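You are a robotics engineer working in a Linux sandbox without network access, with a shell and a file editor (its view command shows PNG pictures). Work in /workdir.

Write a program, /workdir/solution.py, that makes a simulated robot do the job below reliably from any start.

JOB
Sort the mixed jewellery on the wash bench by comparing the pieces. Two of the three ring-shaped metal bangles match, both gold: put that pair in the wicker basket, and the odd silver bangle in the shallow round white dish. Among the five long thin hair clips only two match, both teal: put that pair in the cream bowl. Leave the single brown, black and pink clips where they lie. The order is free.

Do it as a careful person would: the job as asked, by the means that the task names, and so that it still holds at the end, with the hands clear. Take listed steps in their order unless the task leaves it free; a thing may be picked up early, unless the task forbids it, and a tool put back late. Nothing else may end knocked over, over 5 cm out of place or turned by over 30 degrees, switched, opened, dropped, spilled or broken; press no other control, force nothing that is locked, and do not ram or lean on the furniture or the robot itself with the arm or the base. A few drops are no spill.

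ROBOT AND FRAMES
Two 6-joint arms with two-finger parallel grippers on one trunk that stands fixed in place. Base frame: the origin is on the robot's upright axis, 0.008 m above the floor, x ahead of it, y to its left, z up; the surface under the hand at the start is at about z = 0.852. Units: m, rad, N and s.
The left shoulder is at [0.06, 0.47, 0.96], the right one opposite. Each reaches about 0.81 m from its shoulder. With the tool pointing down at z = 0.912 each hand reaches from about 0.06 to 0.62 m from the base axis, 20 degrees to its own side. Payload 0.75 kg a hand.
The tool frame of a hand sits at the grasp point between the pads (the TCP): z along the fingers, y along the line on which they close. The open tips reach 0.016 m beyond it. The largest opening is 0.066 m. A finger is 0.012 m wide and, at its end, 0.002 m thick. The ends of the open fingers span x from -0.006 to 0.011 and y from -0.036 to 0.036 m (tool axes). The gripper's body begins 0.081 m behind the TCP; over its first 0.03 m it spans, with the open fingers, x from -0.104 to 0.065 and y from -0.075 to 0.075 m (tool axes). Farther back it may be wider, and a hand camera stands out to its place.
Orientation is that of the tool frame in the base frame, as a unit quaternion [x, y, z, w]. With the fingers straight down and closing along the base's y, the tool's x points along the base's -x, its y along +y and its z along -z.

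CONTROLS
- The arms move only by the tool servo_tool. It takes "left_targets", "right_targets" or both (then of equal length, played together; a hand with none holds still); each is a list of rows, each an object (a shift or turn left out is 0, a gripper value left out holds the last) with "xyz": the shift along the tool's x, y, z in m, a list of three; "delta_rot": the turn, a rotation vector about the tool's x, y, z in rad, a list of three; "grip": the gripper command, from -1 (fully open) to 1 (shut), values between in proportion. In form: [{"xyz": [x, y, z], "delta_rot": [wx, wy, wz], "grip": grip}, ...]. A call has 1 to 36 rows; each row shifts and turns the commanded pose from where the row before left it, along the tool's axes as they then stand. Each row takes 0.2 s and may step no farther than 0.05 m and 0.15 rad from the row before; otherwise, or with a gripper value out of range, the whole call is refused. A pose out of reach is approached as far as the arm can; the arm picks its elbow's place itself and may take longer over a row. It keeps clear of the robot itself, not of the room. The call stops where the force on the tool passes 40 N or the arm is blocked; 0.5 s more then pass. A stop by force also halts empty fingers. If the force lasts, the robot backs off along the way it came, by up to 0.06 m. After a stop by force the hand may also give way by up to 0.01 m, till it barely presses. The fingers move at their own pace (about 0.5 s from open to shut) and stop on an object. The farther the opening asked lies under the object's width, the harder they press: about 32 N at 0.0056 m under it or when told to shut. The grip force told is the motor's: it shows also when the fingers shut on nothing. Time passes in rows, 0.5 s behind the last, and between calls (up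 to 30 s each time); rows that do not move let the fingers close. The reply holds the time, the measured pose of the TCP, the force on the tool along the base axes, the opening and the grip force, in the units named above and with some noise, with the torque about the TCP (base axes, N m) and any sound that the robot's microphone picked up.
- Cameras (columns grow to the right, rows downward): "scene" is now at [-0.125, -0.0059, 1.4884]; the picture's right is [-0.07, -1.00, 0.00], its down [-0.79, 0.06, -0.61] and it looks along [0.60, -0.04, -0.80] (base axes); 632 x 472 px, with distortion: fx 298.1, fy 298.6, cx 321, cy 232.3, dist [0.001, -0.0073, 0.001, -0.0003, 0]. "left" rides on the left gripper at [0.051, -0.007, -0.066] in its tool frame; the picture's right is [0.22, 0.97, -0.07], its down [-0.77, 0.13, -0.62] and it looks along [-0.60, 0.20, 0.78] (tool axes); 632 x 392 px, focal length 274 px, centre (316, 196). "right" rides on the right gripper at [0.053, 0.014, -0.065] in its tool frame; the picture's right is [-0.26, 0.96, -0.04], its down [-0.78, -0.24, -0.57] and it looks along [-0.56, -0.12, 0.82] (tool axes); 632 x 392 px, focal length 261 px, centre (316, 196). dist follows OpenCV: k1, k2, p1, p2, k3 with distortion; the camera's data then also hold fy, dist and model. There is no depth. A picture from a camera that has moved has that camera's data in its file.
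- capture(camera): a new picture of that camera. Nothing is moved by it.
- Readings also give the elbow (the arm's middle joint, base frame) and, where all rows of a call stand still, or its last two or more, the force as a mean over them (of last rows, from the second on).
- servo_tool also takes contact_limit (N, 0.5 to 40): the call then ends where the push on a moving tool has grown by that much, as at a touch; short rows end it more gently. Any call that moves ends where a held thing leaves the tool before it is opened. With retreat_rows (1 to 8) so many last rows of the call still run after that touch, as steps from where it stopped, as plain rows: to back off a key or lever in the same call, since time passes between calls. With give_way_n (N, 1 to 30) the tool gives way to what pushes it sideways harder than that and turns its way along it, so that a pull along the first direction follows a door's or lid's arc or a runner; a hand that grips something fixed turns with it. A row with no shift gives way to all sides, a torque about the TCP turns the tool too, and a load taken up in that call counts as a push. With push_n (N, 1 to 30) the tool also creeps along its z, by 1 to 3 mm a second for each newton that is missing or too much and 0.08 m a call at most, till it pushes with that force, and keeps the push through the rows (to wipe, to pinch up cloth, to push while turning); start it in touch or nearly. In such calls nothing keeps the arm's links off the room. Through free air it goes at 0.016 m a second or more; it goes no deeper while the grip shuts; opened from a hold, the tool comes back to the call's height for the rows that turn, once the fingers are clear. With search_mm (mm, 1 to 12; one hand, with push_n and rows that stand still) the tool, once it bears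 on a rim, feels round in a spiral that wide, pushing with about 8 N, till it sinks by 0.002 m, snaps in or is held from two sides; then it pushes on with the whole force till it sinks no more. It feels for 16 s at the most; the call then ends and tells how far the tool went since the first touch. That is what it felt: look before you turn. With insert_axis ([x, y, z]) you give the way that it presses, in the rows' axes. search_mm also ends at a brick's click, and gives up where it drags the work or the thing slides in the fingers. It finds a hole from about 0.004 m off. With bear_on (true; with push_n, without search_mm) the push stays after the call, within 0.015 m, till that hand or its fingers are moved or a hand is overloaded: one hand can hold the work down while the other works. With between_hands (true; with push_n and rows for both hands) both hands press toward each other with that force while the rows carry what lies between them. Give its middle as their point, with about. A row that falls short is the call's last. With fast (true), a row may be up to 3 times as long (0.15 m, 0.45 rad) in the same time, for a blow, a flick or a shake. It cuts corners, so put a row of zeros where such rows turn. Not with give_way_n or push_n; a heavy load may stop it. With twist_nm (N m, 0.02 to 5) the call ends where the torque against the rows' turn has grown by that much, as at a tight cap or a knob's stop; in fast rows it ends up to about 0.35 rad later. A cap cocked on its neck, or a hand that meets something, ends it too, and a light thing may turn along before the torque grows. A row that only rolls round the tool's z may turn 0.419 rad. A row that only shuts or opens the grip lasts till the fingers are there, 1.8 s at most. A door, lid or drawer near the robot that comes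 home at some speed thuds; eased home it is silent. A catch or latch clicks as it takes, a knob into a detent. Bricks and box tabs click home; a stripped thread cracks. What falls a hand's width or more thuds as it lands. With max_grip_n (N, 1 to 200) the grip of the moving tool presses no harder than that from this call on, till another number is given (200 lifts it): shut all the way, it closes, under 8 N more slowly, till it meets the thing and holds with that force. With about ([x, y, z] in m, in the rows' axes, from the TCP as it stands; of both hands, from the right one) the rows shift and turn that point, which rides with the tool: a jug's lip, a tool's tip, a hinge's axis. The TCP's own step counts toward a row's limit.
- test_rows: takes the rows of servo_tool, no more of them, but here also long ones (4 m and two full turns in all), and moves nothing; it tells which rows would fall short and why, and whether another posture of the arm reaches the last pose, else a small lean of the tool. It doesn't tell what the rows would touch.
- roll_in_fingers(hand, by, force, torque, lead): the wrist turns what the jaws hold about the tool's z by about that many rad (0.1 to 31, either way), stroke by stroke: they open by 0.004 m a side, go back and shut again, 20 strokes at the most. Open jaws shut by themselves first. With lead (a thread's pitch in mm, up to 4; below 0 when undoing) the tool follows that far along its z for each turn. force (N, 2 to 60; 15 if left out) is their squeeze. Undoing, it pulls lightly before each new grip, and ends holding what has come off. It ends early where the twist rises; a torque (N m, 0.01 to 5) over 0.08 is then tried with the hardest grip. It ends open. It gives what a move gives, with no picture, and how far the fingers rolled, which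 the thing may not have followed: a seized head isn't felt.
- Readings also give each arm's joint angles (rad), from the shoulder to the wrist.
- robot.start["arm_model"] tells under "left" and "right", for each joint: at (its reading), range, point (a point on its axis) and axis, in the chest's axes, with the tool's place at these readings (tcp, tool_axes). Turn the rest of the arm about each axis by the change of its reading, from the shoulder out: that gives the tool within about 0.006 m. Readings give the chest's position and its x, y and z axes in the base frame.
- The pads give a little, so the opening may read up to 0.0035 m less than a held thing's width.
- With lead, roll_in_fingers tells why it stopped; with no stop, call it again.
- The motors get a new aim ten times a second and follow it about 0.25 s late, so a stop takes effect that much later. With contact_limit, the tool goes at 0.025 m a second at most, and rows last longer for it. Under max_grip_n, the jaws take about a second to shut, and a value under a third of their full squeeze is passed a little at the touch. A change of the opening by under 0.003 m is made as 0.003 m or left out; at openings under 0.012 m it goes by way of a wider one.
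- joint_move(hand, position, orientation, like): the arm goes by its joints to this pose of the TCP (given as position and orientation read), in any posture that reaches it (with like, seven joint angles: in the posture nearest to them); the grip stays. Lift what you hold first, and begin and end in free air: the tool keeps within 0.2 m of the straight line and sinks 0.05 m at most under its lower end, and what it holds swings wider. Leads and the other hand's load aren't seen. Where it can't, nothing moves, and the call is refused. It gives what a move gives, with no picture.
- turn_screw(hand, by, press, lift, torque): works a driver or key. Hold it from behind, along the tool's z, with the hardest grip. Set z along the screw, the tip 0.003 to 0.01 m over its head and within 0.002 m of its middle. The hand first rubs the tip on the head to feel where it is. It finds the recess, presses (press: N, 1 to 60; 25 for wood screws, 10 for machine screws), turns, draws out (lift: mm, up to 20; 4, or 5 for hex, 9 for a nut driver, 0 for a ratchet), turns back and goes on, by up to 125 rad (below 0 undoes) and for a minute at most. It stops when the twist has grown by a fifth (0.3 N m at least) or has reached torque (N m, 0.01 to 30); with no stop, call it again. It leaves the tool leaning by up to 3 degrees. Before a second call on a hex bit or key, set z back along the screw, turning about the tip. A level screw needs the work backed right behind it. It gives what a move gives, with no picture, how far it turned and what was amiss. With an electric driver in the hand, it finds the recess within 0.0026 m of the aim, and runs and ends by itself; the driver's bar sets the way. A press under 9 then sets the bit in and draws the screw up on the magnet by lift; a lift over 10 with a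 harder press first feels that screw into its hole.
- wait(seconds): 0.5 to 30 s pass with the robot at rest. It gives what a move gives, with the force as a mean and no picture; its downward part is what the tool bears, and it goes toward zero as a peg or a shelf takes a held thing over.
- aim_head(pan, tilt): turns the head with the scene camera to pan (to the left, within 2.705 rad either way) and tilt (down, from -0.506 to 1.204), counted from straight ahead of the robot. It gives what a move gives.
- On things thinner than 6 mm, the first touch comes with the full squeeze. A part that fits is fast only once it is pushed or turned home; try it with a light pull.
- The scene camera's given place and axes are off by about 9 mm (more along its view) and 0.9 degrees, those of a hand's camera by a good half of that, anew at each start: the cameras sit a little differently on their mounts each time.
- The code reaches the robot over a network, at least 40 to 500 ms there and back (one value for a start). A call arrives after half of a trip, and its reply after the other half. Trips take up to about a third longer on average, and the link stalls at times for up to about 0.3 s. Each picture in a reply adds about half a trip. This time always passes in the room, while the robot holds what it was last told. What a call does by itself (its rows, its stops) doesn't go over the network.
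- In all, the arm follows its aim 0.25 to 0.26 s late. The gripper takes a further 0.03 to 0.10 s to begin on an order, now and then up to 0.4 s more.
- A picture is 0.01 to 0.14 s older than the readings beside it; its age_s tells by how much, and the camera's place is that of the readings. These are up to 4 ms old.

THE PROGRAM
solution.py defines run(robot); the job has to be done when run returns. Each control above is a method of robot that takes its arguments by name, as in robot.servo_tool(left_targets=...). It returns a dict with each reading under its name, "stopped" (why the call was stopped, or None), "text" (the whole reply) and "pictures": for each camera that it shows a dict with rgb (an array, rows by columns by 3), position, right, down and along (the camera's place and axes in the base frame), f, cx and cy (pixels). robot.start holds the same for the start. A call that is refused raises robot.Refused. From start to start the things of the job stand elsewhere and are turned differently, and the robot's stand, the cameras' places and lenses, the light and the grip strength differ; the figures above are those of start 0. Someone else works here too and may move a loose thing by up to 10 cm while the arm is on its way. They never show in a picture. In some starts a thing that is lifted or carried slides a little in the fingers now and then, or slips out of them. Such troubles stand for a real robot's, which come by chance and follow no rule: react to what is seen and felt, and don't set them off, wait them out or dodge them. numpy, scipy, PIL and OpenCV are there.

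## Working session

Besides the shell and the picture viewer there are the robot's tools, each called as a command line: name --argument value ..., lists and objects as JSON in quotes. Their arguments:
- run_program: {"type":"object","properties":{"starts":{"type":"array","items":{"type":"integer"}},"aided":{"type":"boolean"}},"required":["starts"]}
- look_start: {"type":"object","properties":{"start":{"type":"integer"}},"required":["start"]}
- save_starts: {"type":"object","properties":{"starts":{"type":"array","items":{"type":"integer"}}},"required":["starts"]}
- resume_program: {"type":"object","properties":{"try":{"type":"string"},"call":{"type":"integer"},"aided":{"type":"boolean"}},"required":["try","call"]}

Start 0 reads:
t: 0.0
left_position: [0.2829, 0.0651, 1.0898]
left_orientation: [0.0, 1.0, 0.006, -0.004]
left_wrist_force: [-0.4, -0.3, 0.6]
left_wrist_torque: [-0.06, 0.0, 0.0]
left_opening: 0.066
left_grasp_force: 0.1
left_joint angles: [1.066, 0.417, 0.0, 0.885, 0.002, 1.854, 1.066]
left_elbow: [0.145, 0.3161, 1.2101]
right_position: [0.329, -0.2577, 1.0918]
right_orientation: [-0.001, 1.0, -0.004, -0.005]
right_wrist_force: [-0.4, 0.3, 0.2]
right_wrist_torque: [0.01, -0.03, 0.0]
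right_opening: 0.066
right_grasp_force: 0.1
right_joint angles: [0.667, -0.044, 0.0, 1.517, 0.002, 1.681, 0.665]
right_elbow: [0.0971, -0.441, 1.2622]
chest position: [0.0001, 0.0001, 0.9599]
chest axes: [[1.0, 0.0, 0.0], [0.0, 1.0, 0.0], [0.0, 0.0, 1.0]]
head pan, tilt: [-0.072, 0.92]
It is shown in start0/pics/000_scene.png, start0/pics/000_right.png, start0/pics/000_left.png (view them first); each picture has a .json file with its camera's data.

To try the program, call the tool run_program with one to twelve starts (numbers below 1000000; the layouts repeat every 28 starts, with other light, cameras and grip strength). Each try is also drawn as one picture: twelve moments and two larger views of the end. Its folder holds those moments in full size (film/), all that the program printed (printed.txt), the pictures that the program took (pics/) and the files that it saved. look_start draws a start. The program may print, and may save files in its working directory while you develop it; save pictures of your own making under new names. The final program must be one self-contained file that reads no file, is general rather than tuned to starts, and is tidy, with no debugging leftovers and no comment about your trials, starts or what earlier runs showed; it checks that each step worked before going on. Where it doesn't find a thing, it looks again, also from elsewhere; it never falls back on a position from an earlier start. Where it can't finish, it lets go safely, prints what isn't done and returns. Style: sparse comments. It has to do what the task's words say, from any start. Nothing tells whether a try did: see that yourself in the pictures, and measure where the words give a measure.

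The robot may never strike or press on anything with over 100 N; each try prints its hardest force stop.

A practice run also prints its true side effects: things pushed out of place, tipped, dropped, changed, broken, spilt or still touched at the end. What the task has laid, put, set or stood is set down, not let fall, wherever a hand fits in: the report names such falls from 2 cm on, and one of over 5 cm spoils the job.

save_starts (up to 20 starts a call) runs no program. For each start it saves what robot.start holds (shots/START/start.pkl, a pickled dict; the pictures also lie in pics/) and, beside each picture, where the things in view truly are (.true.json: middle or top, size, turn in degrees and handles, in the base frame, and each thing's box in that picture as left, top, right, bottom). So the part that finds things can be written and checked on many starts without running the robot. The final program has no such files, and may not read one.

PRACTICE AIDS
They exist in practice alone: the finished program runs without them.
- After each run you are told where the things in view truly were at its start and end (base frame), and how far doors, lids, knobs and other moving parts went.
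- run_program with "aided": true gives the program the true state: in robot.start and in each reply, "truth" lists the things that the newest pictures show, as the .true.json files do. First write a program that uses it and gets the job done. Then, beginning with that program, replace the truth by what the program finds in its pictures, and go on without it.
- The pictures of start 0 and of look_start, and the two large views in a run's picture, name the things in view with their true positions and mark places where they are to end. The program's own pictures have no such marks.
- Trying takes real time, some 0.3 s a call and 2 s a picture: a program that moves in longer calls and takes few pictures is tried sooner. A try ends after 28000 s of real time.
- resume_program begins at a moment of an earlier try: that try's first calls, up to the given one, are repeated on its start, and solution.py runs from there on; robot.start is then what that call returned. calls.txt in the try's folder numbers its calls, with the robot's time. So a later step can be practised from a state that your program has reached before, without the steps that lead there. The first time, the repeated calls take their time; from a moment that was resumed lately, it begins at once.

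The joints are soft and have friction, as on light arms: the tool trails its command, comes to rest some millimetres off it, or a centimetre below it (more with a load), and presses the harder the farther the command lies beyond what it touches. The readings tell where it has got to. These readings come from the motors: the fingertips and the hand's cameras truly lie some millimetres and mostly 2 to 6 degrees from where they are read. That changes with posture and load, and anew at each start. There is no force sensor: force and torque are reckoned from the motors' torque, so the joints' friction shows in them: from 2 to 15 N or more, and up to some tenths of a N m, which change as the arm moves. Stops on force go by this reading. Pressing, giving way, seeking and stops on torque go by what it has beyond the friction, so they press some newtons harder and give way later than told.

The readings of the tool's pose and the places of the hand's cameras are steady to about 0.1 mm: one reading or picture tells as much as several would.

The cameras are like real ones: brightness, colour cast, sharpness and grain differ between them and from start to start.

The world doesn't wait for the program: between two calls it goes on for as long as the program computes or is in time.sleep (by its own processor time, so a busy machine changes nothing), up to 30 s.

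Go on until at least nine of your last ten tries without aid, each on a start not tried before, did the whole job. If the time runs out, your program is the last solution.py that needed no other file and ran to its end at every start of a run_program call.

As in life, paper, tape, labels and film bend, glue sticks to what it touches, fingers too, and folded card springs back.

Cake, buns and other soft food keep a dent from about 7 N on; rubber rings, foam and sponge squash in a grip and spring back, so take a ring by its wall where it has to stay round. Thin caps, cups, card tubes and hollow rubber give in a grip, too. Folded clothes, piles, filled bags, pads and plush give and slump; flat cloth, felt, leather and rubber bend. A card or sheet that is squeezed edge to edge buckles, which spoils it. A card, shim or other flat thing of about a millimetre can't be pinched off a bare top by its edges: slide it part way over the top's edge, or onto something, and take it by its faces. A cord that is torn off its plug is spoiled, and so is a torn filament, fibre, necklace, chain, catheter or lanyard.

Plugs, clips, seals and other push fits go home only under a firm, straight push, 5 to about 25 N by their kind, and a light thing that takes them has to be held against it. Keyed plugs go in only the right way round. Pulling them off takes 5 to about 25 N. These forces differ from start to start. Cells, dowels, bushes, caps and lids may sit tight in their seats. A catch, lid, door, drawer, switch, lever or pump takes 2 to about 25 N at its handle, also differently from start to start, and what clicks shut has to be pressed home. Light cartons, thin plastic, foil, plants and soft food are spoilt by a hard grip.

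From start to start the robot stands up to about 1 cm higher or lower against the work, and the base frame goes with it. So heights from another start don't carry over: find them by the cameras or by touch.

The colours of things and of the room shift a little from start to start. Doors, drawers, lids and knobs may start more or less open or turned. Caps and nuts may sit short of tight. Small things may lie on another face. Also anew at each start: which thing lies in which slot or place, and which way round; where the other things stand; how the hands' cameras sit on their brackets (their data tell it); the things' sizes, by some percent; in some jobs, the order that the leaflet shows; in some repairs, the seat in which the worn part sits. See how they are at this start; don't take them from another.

```bash
cd /workdir; ls -laR . | head -50; cat start0/pics/*.json; nproc; free -g; python3 -c "import cv2, numpy, scipy; print(cv2.__version__, numpy.__version__, scipy.__version__)"
```

```text
.:
total 16
drwxr-xr-x  4 agent agent 4096 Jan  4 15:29 .
drwxr-xr-x 22 root  root  4096 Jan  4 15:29 ..
drwxr-xr-x  2 agent agent 4096 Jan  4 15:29 pics
drwxr-xr-x  3 agent agent 4096 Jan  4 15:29 start0

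./pics:
total 8
drwxr-xr-x 2 agent agent 4096 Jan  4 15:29 .
drwxr-xr-x 4 agent agent 4096 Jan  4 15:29 ..

./start0:
total 12
drwxr-xr-x 3 agent agent 4096 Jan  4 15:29 .
drwxr-xr-x 4 agent agent 4096 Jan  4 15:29 ..
drwxr-xr-x 2 agent agent 4096 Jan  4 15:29 pics

./start0/pics:
total 1116
drwxr-xr-x 2 agent agent   4096 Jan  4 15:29 .
drwxr-xr-x 3 agent agent   4096 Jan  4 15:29 ..
-rw-r--r-- 1 agent agent    196 Jan  1  1970 000_left.json
-rw-r--r-- 1 agent agent 372669 Jan  1  1970 000_left.png
-rw-r--r-- 1 agent agent    198 Jan  1  1970 000_right.json
-rw-r--r-- 1 agent agent 366145 Jan  1  1970 000_right.png
-rw-r--r-- 1 agent agent    277 Jan  1  1970 000_scene.json
-rw-r--r-- 1 agent agent 377932 Jan  1  1970 000_scene.png
{"position": [0.2343, 0.0576, 1.1554], "right": [-0.2205, 0.9715, 0.0872], "down": [0.777, 0.1208, 0.6178], "along": [0.5896, 0.204, -0.7815], "f": 273.9, "cx": 316.0, "cy": 196.0, "age_s": 0.123}{"position": [0.2765, -0.2418, 1.1576], "right": [0.2607, 0.9648, 0.0322], "down": [0.79, -0.2324, 0.5673], "along": [0.5548, -0.1224, -0.8229], "f": 260.7, "cx": 316.0, "cy": 196.0, "age_s": 0.136}{"position": [-0.125, -0.0059, 1.4884], "right": [-0.0718, -0.9974, 0.0], "down": [-0.7936, 0.0572, -0.6057], "along": [0.6042, -0.0435, -0.7957], "f": 298.1, "cx": 321.0, "cy": 232.3, "fy": 298.6, "dist": [0.001, -0.0073, 0.001, -0.0003, 0], "model": "radial", "age_s": 0.133}2
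               total        used        free      shared  buff/cache   available
Mem:               3           0           3           0           0           3
Swap:              0           0           0
4.12.0 2.3.5 1.16.1
```

View /workdir/start0/pics/000_scene.png

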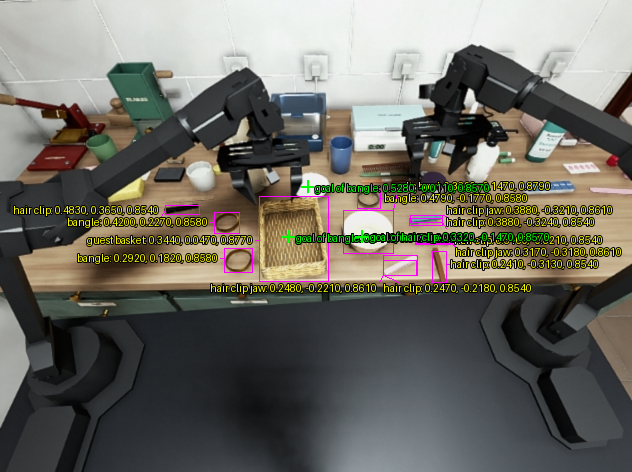

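View /workdir/start0/pics/000_right.png

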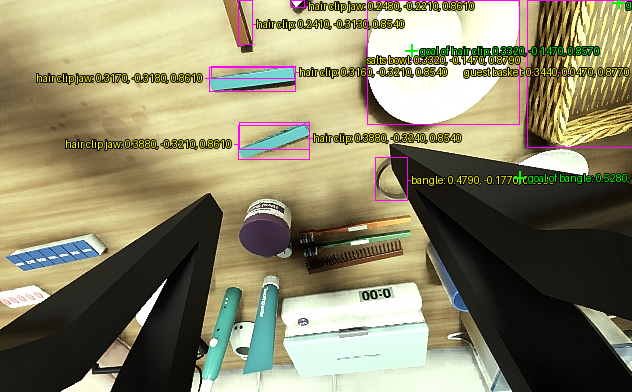

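View /workdir/start0/pics/000_left.png

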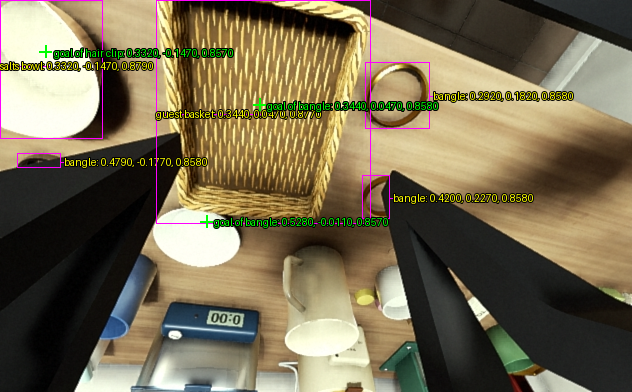

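save_starts --starts '[0,1,2,3,4,5,6,7,8,9,10,11,12,13,14,15,16,17,18,19]'

```text
shots/0: start.pkl, pics/000_scene.true.json, pics/000_right.true.json, pics/000_left.true.json
shots/1: start.pkl, pics/000_scene.true.json, pics/000_right.true.json, pics/000_left.true.json
shots/2: start.pkl, pics/000_scene.true.json, pics/000_right.true.json, pics/000_left.true.json
shots/3: start.pkl, pics/000_scene.true.json, pics/000_right.true.json, pics/000_left.true.json
shots/4: start.pkl, pics/000_scene.true.json, pics/000_right.true.json, pics/000_left.true.json
shots/5: start.pkl, pics/000_scene.true.json, pics/000_right.true.json, pics/000_left.true.json
shots/6: start.pkl, pics/000_scene.true.json, pics/000_right.true.json, pics/000_left.true.json
shots/7: start.pkl, pics/000_scene.true.json, pics/000_right.true.json, pics/000_left.true.json
shots/8: start.pkl, pics/000_scene.true.json, pics/000_right.true.json, pics/000_left.true.json
shots/9: start.pkl, pics/000_scene.true.json, pics/000_right.true.json, pics/000_left.true.json
shots/10: start.pkl, pics/000_scene.true.json, pics/000_right.true.json, pics/000_left.true.json
shots/11: start.pkl, pics/000_scene.true.json, pics/000_right.true.json, pics/000_left.true.json
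shots/12: start.pkl, pics/000_scene.true.json, pics/000_right.true.json, pics/000_left.true.json
shots/13: start.pkl, pics/000_scene.true.json, pics/000_right.true.json, pics/000_left.true.json
shots/14: start.pkl, pics/000_scene.true.json, pics/000_right.true.json, pics/000_left.true.json
shots/15: start.pkl, pics/000_scene.true.json, pics/000_right.true.json, pics/000_left.true.json
shots/16: start.pkl, pics/000_scene.true.json, pics/000_right.true.json, pics/000_left.true.json
shots/17: start.pkl, pics/000_scene.true.json, pics/000_right.true.json, pics/000_left.true.json
shots/18: start.pkl, pics/000_scene.true.json, pics/000_right.true.json, pics/000_left.true.json
shots/19: start.pkl, pics/000_scene.true.json, pics/000_right.true.json, pics/000_left.true.json
```

```bash
cd /workdir; ls -R shots | head -30; cat shots/0/pics/*scene*.true.json
```

```text
shots:
0
1
10
11
12
13
14
15
16
17
18
19
2
3
4
5
6
7
8
9

shots/0:
pics
start.pkl

shots/0/pics:
000_left.json
000_left.png
000_left.true.json
{"time_s": 0.0, "things": [{"name": "bangle", "centre": [0.42, 0.227, 0.858], "size": [0.07, 0.07, 0.012], "yaw": -9.0, "tilt": 0, "foot_top_z": [0.852, 0.864], "box": [214, 212, 239, 233]}, {"name": "guest basket", "top": [0.344, 0.047, 0.858], "size": [0.193, 0.134], "yaw": -176.0}, {"name": "bangle", "centre": [0.292, 0.182, 0.858], "size": [0.07, 0.07, 0.012], "yaw": -50.0, "tilt": 0, "foot_top_z": [0.852, 0.864], "box": [224, 248, 252, 272]}, {"name": "hair clip", "centre": [0.316, -0.321, 0.854], "size": [0.091, 0.012, 0.003], "yaw": -97.0, "tilt": 0, "foot_top_z": [0.852, 0.855], "box": [415, 238, 450, 244]}, {"name": "salts bowl", "top": [0.332, -0.147, 0.857], "size": [0.058, 0.058], "yaw": 28.0}, {"name": "hair clip", "centre": [0.388, -0.324, 0.854], "size": [0.091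, 0.012, 0.003], "yaw": -82.0, "tilt": 0, "foot_top_z": [0.852, 0.855], "box": [409, 218, 442, 225]}, {"name": "bangle", "centre": [0.479, -0.177, 0.858], "size": [0.07, 0.07, 0.012], "yaw": 92.0, "tilt": 0, "foot_top_z": [0.852, 0.864], "box": [357, 190, 380, 208]}, {"name": "spare soap dish", "top": [0.528, -0.011, 0.857], "size": [0.059, 0.059], "yaw": -82.0}, {"name": "hair clip", "centre": [0.241, -0.313, 0.854], "size": [0.091, 0.012, 0.003], "yaw": 177.0, "tilt": 0, "foot_top_z": [0.852, 0.855], "box": [432, 251, 446, 282]}, {"name": "hair clip", "centre": [0.483, 0.365, 0.854], "size": [0.091, 0.012, 0.003], "yaw": -79.0, "tilt": 0, "foot_top_z": [0.852, 0.855], "box": [165, 205, 199, 214]}, {"name": "hair clip", "centre": [0.247, -0.218, 0.854], "size": [0.091, 0.012, 0.003], "yaw": 112.0, "tilt": 0, "foot_top_z": [0.852, 0.855], "box": [383, 260, 416, 275]}, {"name": "guest basket", "centre": [0.344, 0.047, 0.877], "size": [0.217, 0.158, 0.049], "yaw": -176.0, "tilt": 0, "foot_top_z": [0.852, 0.902], "box": [259, 196, 328, 281]}, {"name": "hair clip jaw", "centre": [0.317, -0.318, 0.861], "handles": [[0.321, -0.282, 0.867]], "moves": "turns", "axis": [-0.99, 0.12, 0.0], "pivot": [0.319, -0.303, 0.859], "now": -0.0, "shut_open": [0.0, 19.0], "box": [416, 236, 451, 243]}, {"name": "hair clip jaw", "centre": [0.388, -0.321, 0.861], "handles": [[0.383, -0.285, 0.867]], "moves": "turns", "axis": [-0.99, -0.14, 0.0], "pivot": [0.386, -0.305, 0.859], "now": -0.0, "shut_open": [0.0, 19.0], "box": [410, 215, 442, 222]}, {"name": "salts bowl", "centre": [0.332, -0.147, 0.879], "size": [0.124, 0.121, 0.053], "yaw": 28.0, "tilt": 0, "foot_top_z": [0.852, 0.905], "box": [343, 210, 393, 253]}, {"name": "hair clip jaw", "centre": [0.248, -0.221, 0.861], "handles": [[0.262, -0.255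, 0.867]], "moves": "turns", "axis": [0.93, 0.38, 0.0], "pivot": [0.254, -0.236, 0.859], "now": -0.0, "shut_open": [0.0, 19.0], "box": [383, 255, 417, 275]}]}
```

save_starts --starts '[20,21,22,23,24,25,26,27]'

```text
shots/20: start.pkl, pics/000_scene.true.json, pics/000_right.true.json, pics/000_left.true.json
shots/21: start.pkl, pics/000_scene.true.json, pics/000_right.true.json, pics/000_left.true.json
shots/22: start.pkl, pics/000_scene.true.json, pics/000_right.true.json, pics/000_left.true.json
shots/23: start.pkl, pics/000_scene.true.json, pics/000_right.true.json, pics/000_left.true.json
shots/24: start.pkl, pics/000_scene.true.json, pics/000_right.true.json, pics/000_left.true.json
shots/25: start.pkl, pics/000_scene.true.json, pics/000_right.true.json, pics/000_left.true.json
shots/26: start.pkl, pics/000_scene.true.json, pics/000_right.true.json, pics/000_left.true.json
shots/27: start.pkl, pics/000_scene.true.json, pics/000_right.true.json, pics/000_left.true.json
```

```bash
cd /workdir; mkdir -p dev; cat > dev/mont.py <<'E'
import sys, cv2, numpy as np
def mont(files, cols, out, crop=None, sc=1.0):
    ims=[]
    for f in files:
        im=cv2.imread(f) if isinstance(f,str) else f
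        if crop: im=im[crop[1]:crop[3],crop[0]:crop[2]]
        if sc!=1: im=cv2.resize(im,None,fx=sc,fy=sc,interpolation=cv2.INTER_CUBIC if sc>1 else cv2.INTER_AREA)
        im=im.copy()
        if isinstance(f,str): cv2.putText(im,f[-32:],(2,12),0,0.4,(0,0,255),1)
        ims.append(im)
    h=max(i.shape[0] for i in ims); w=max(i.shape[1] for i in ims)
    rows=(len(ims)+cols-1)//cols
    M=np.zeros((rows*h,cols*w,3),np.uint8)
    for k,i in enumerate(ims):
        M[(k//cols)*h:(k//cols)*h+i.shape[0],(k%cols)*w:(k%cols)*w+i.shape[1]]=i
    cv2.imwrite(out,M)
if __name__=='__main__':
    mont(sys.argv[3:],int(sys.argv[2]),sys.argv[1])
E
python3 - <<'E'
import sys; sys.path.insert(0,'dev')
from mont import *
mont([f'shots/{i}/pics/000_scene.png' for i in range(0,12)],3,'dev/m0.png',crop=(0,40,632,340))
mont([f'shots/{i}/pics/000_scene.png' for i in range(12,20)],3,'dev/m1.png',crop=(0,40,632,340))
import pickle
s=pickle.load(open('shots/0/start.pkl','rb'))
for k,v in s.items():
    if k!='pictures': print(k,v)
print({k:{a:(b if a!='rgb' else b.shape) for a,b in v.items()} for k,v in s['pictures'].items()})
E
```

```text
stopped None
text t: 0.0
left_position: [0.2829, 0.0651, 1.0898]
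left_orientation: [0.0, 1.0, 0.006, -0.004]
left_wrist_force: [-0.4, -0.3, 0.6]
left_wrist_torque: [-0.06, 0.0, 0.0]
left_opening: 0.066
left_grasp_force: 0.1
left_joint angles: [1.066, 0.417, 0.0, 0.885, 0.002, 1.854, 1.066]
left_elbow: [0.145, 0.3161, 1.2101]
right_position: [0.329, -0.2577, 1.0918]
right_orientation: [-0.001, 1.0, -0.004, -0.005]
right_wrist_force: [-0.4, 0.3, 0.2]
right_wrist_torque: [0.01, -0.03, 0.0]
right_opening: 0.066
right_grasp_force: 0.1
right_joint angles: [0.667, -0.044, 0.0, 1.517, 0.002, 1.681, 0.665]
right_elbow: [0.0971, -0.441, 1.2622]
chest position: [0.0001, 0.0001, 0.9599]
chest axes: [[1.0, 0.0, 0.0], [0.0, 1.0, 0.0], [0.0, 0.0, 1.0]]
head pan, tilt: [-0.072, 0.92]
t 0.0
left_position [0.2829, 0.0651, 1.0898]
left_orientation [0.0, 1.0, 0.006, -0.004]
left_wrist_force [-0.4, -0.3, 0.6]
left_wrist_torque [-0.06, 0.0, 0.0]
left_opening 0.066
left_grasp_force 0.1
left_joint angles [1.066, 0.417, 0.0, 0.885, 0.002, 1.854, 1.066]
left_elbow [0.145, 0.3161, 1.2101]
right_position [0.329, -0.2577, 1.0918]
right_orientation [-0.001, 1.0, -0.004, -0.005]
right_wrist_force [-0.4, 0.3, 0.2]
right_wrist_torque [0.01, -0.03, 0.0]
right_opening 0.066
right_grasp_force 0.1
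right_joint angles [0.667, -0.044, 0.0, 1.517, 0.002, 1.681, 0.665]
right_elbow [0.0971, -0.441, 1.2622]
chest position [0.0001, 0.0001, 0.9599]
chest axes [[1.0, 0.0, 0.0], [0.0, 1.0, 0.0], [0.0, 0.0, 1.0]]
head pan, tilt [-0.072, 0.92]
arm_model {'left': {'at': [1.06709, 0.41748, 0.0, 0.88541, 0.00175, 1.85424, 1.06605], 'range': [[-3.05433, 3.05433], [-1.81514, 1.22173], [0.0, 0.0], [0.03491, 3.10669], [-3.05433, 3.05433], [-1.8326, 2.19911], [-3.05433, 3.05433]], 'point': [[0.06, 0.47, -0.0481], [0.06, 0.47, 0.0], [0.06, 0.47, 0.0], [0.145, 0.3158, 0.2501], [0.2381, 0.1469, 0.303], [0.2846, 0.0624, 0.3295], [0.2837, 0.0638, 0.2248]], 'axis': [[0.0, 0.0, -1.0], [0.8758, 0.4827, 0.0], [0.0, 0.0, 0.0], [0.8758, 0.4827, 0.0], [-0.4654, 0.8445, -0.2648], [0.876, 0.4823, -0.0017], [0.0089, -0.0127, 0.9999]], 'slides': [False, False, False, False, False, False, False], 'tcp': [0.2829, 0.065, 0.1298], 'tool_axes': [[-1.0, 0.0007, 0.0081], [0.0008, 0.9999, 0.0127], [-0.0081, 0.0127, -0.9999]]}, 'right': {'at': [0.66689, -0.04311, 0.0, 1.51652, 0.00175, 1.68058, 0.66532], 'range': [[-3.05433, 3.05433], [-1.81514, 1.22173], [0.0, 0.0], [0.03491, 3.10669], [-3.05433, 3.05433], [-1.8326, 2.19911], [-3.05433, 3.05433]], 'point': [[0.06, -0.47, -0.048], [0.06, -0.47, 0.0], [0.06, -0.47, 0.0], [0.0966, -0.4412, 0.3023], [0.253, -0.3181, 0.3218], [0.3312, -0.2565, 0.3315], [0.3301, -0.2572, 0.2267]], 'axis': [[0.0, 0.0, 1.0], [-0.6185, 0.7858, 0.0], [0.0, 0.0, 0.0], [-0.6185, 0.7858, 0.0], [0.782, 0.6156, 0.0973], [-0.6187, 0.7857, 0.0018], [-0.0107, -0.0061, -0.9999]], 'slides': [False, False, False, False, False, False, False], 'tcp': [0.3291, -0.2578, 0.1318], 'tool_axes': [[-1.0, -0.0009, 0.0099], [-0.001, 1.0, -0.0061], [-0.0099, -0.0061, -0.9999]]}}
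{'scene': {'position': array([-0.125 , -0.0059,  1.4884]), 'right': array([-0.0718, -0.9974,  0.    ]), 'down': array([-0.7936,  0.0572, -0.6057]), 'along': array([ 0.6042, -0.0435, -0.7957]), 'f': 298.1, 'cx': 321.0, 'cy': 232.3, 'fy': 298.6, 'dist': array([ 0.001 , -0.0073,  0.001 , -0.0003,  0.    ]), 'model': 'radial', 'age_s': 0.133, 'rgb': (472, 632, 3)}, 'right': {'position': array([ 0.2765, -0.2418,  1.1576]), 'right': array([0.2607, 0.9648, 0.0322]), 'down': array([ 0.79  , -0.2324,  0.5673]), 'along': array([ 0.5548, -0.1224, -0.8229]), 'f': 260.7, 'cx': 316.0, 'cy': 196.0, 'age_s': 0.136, 'rgb': (392, 632, 3)}, 'left': {'position': array([0.2343, 0.0576, 1.1554]), 'right': array([-0.2205,  0.9715,  0.0872]), 'down': array([0.777 , 0.1208, 0.6178]), 'along': array([ 0.5896,  0.204 , -0.7815]), 'f': 273.9, 'cx': 316.0, 'cy': 196.0, 'age_s': 0.123, 'rgb': (392, 632, 3)}}
```

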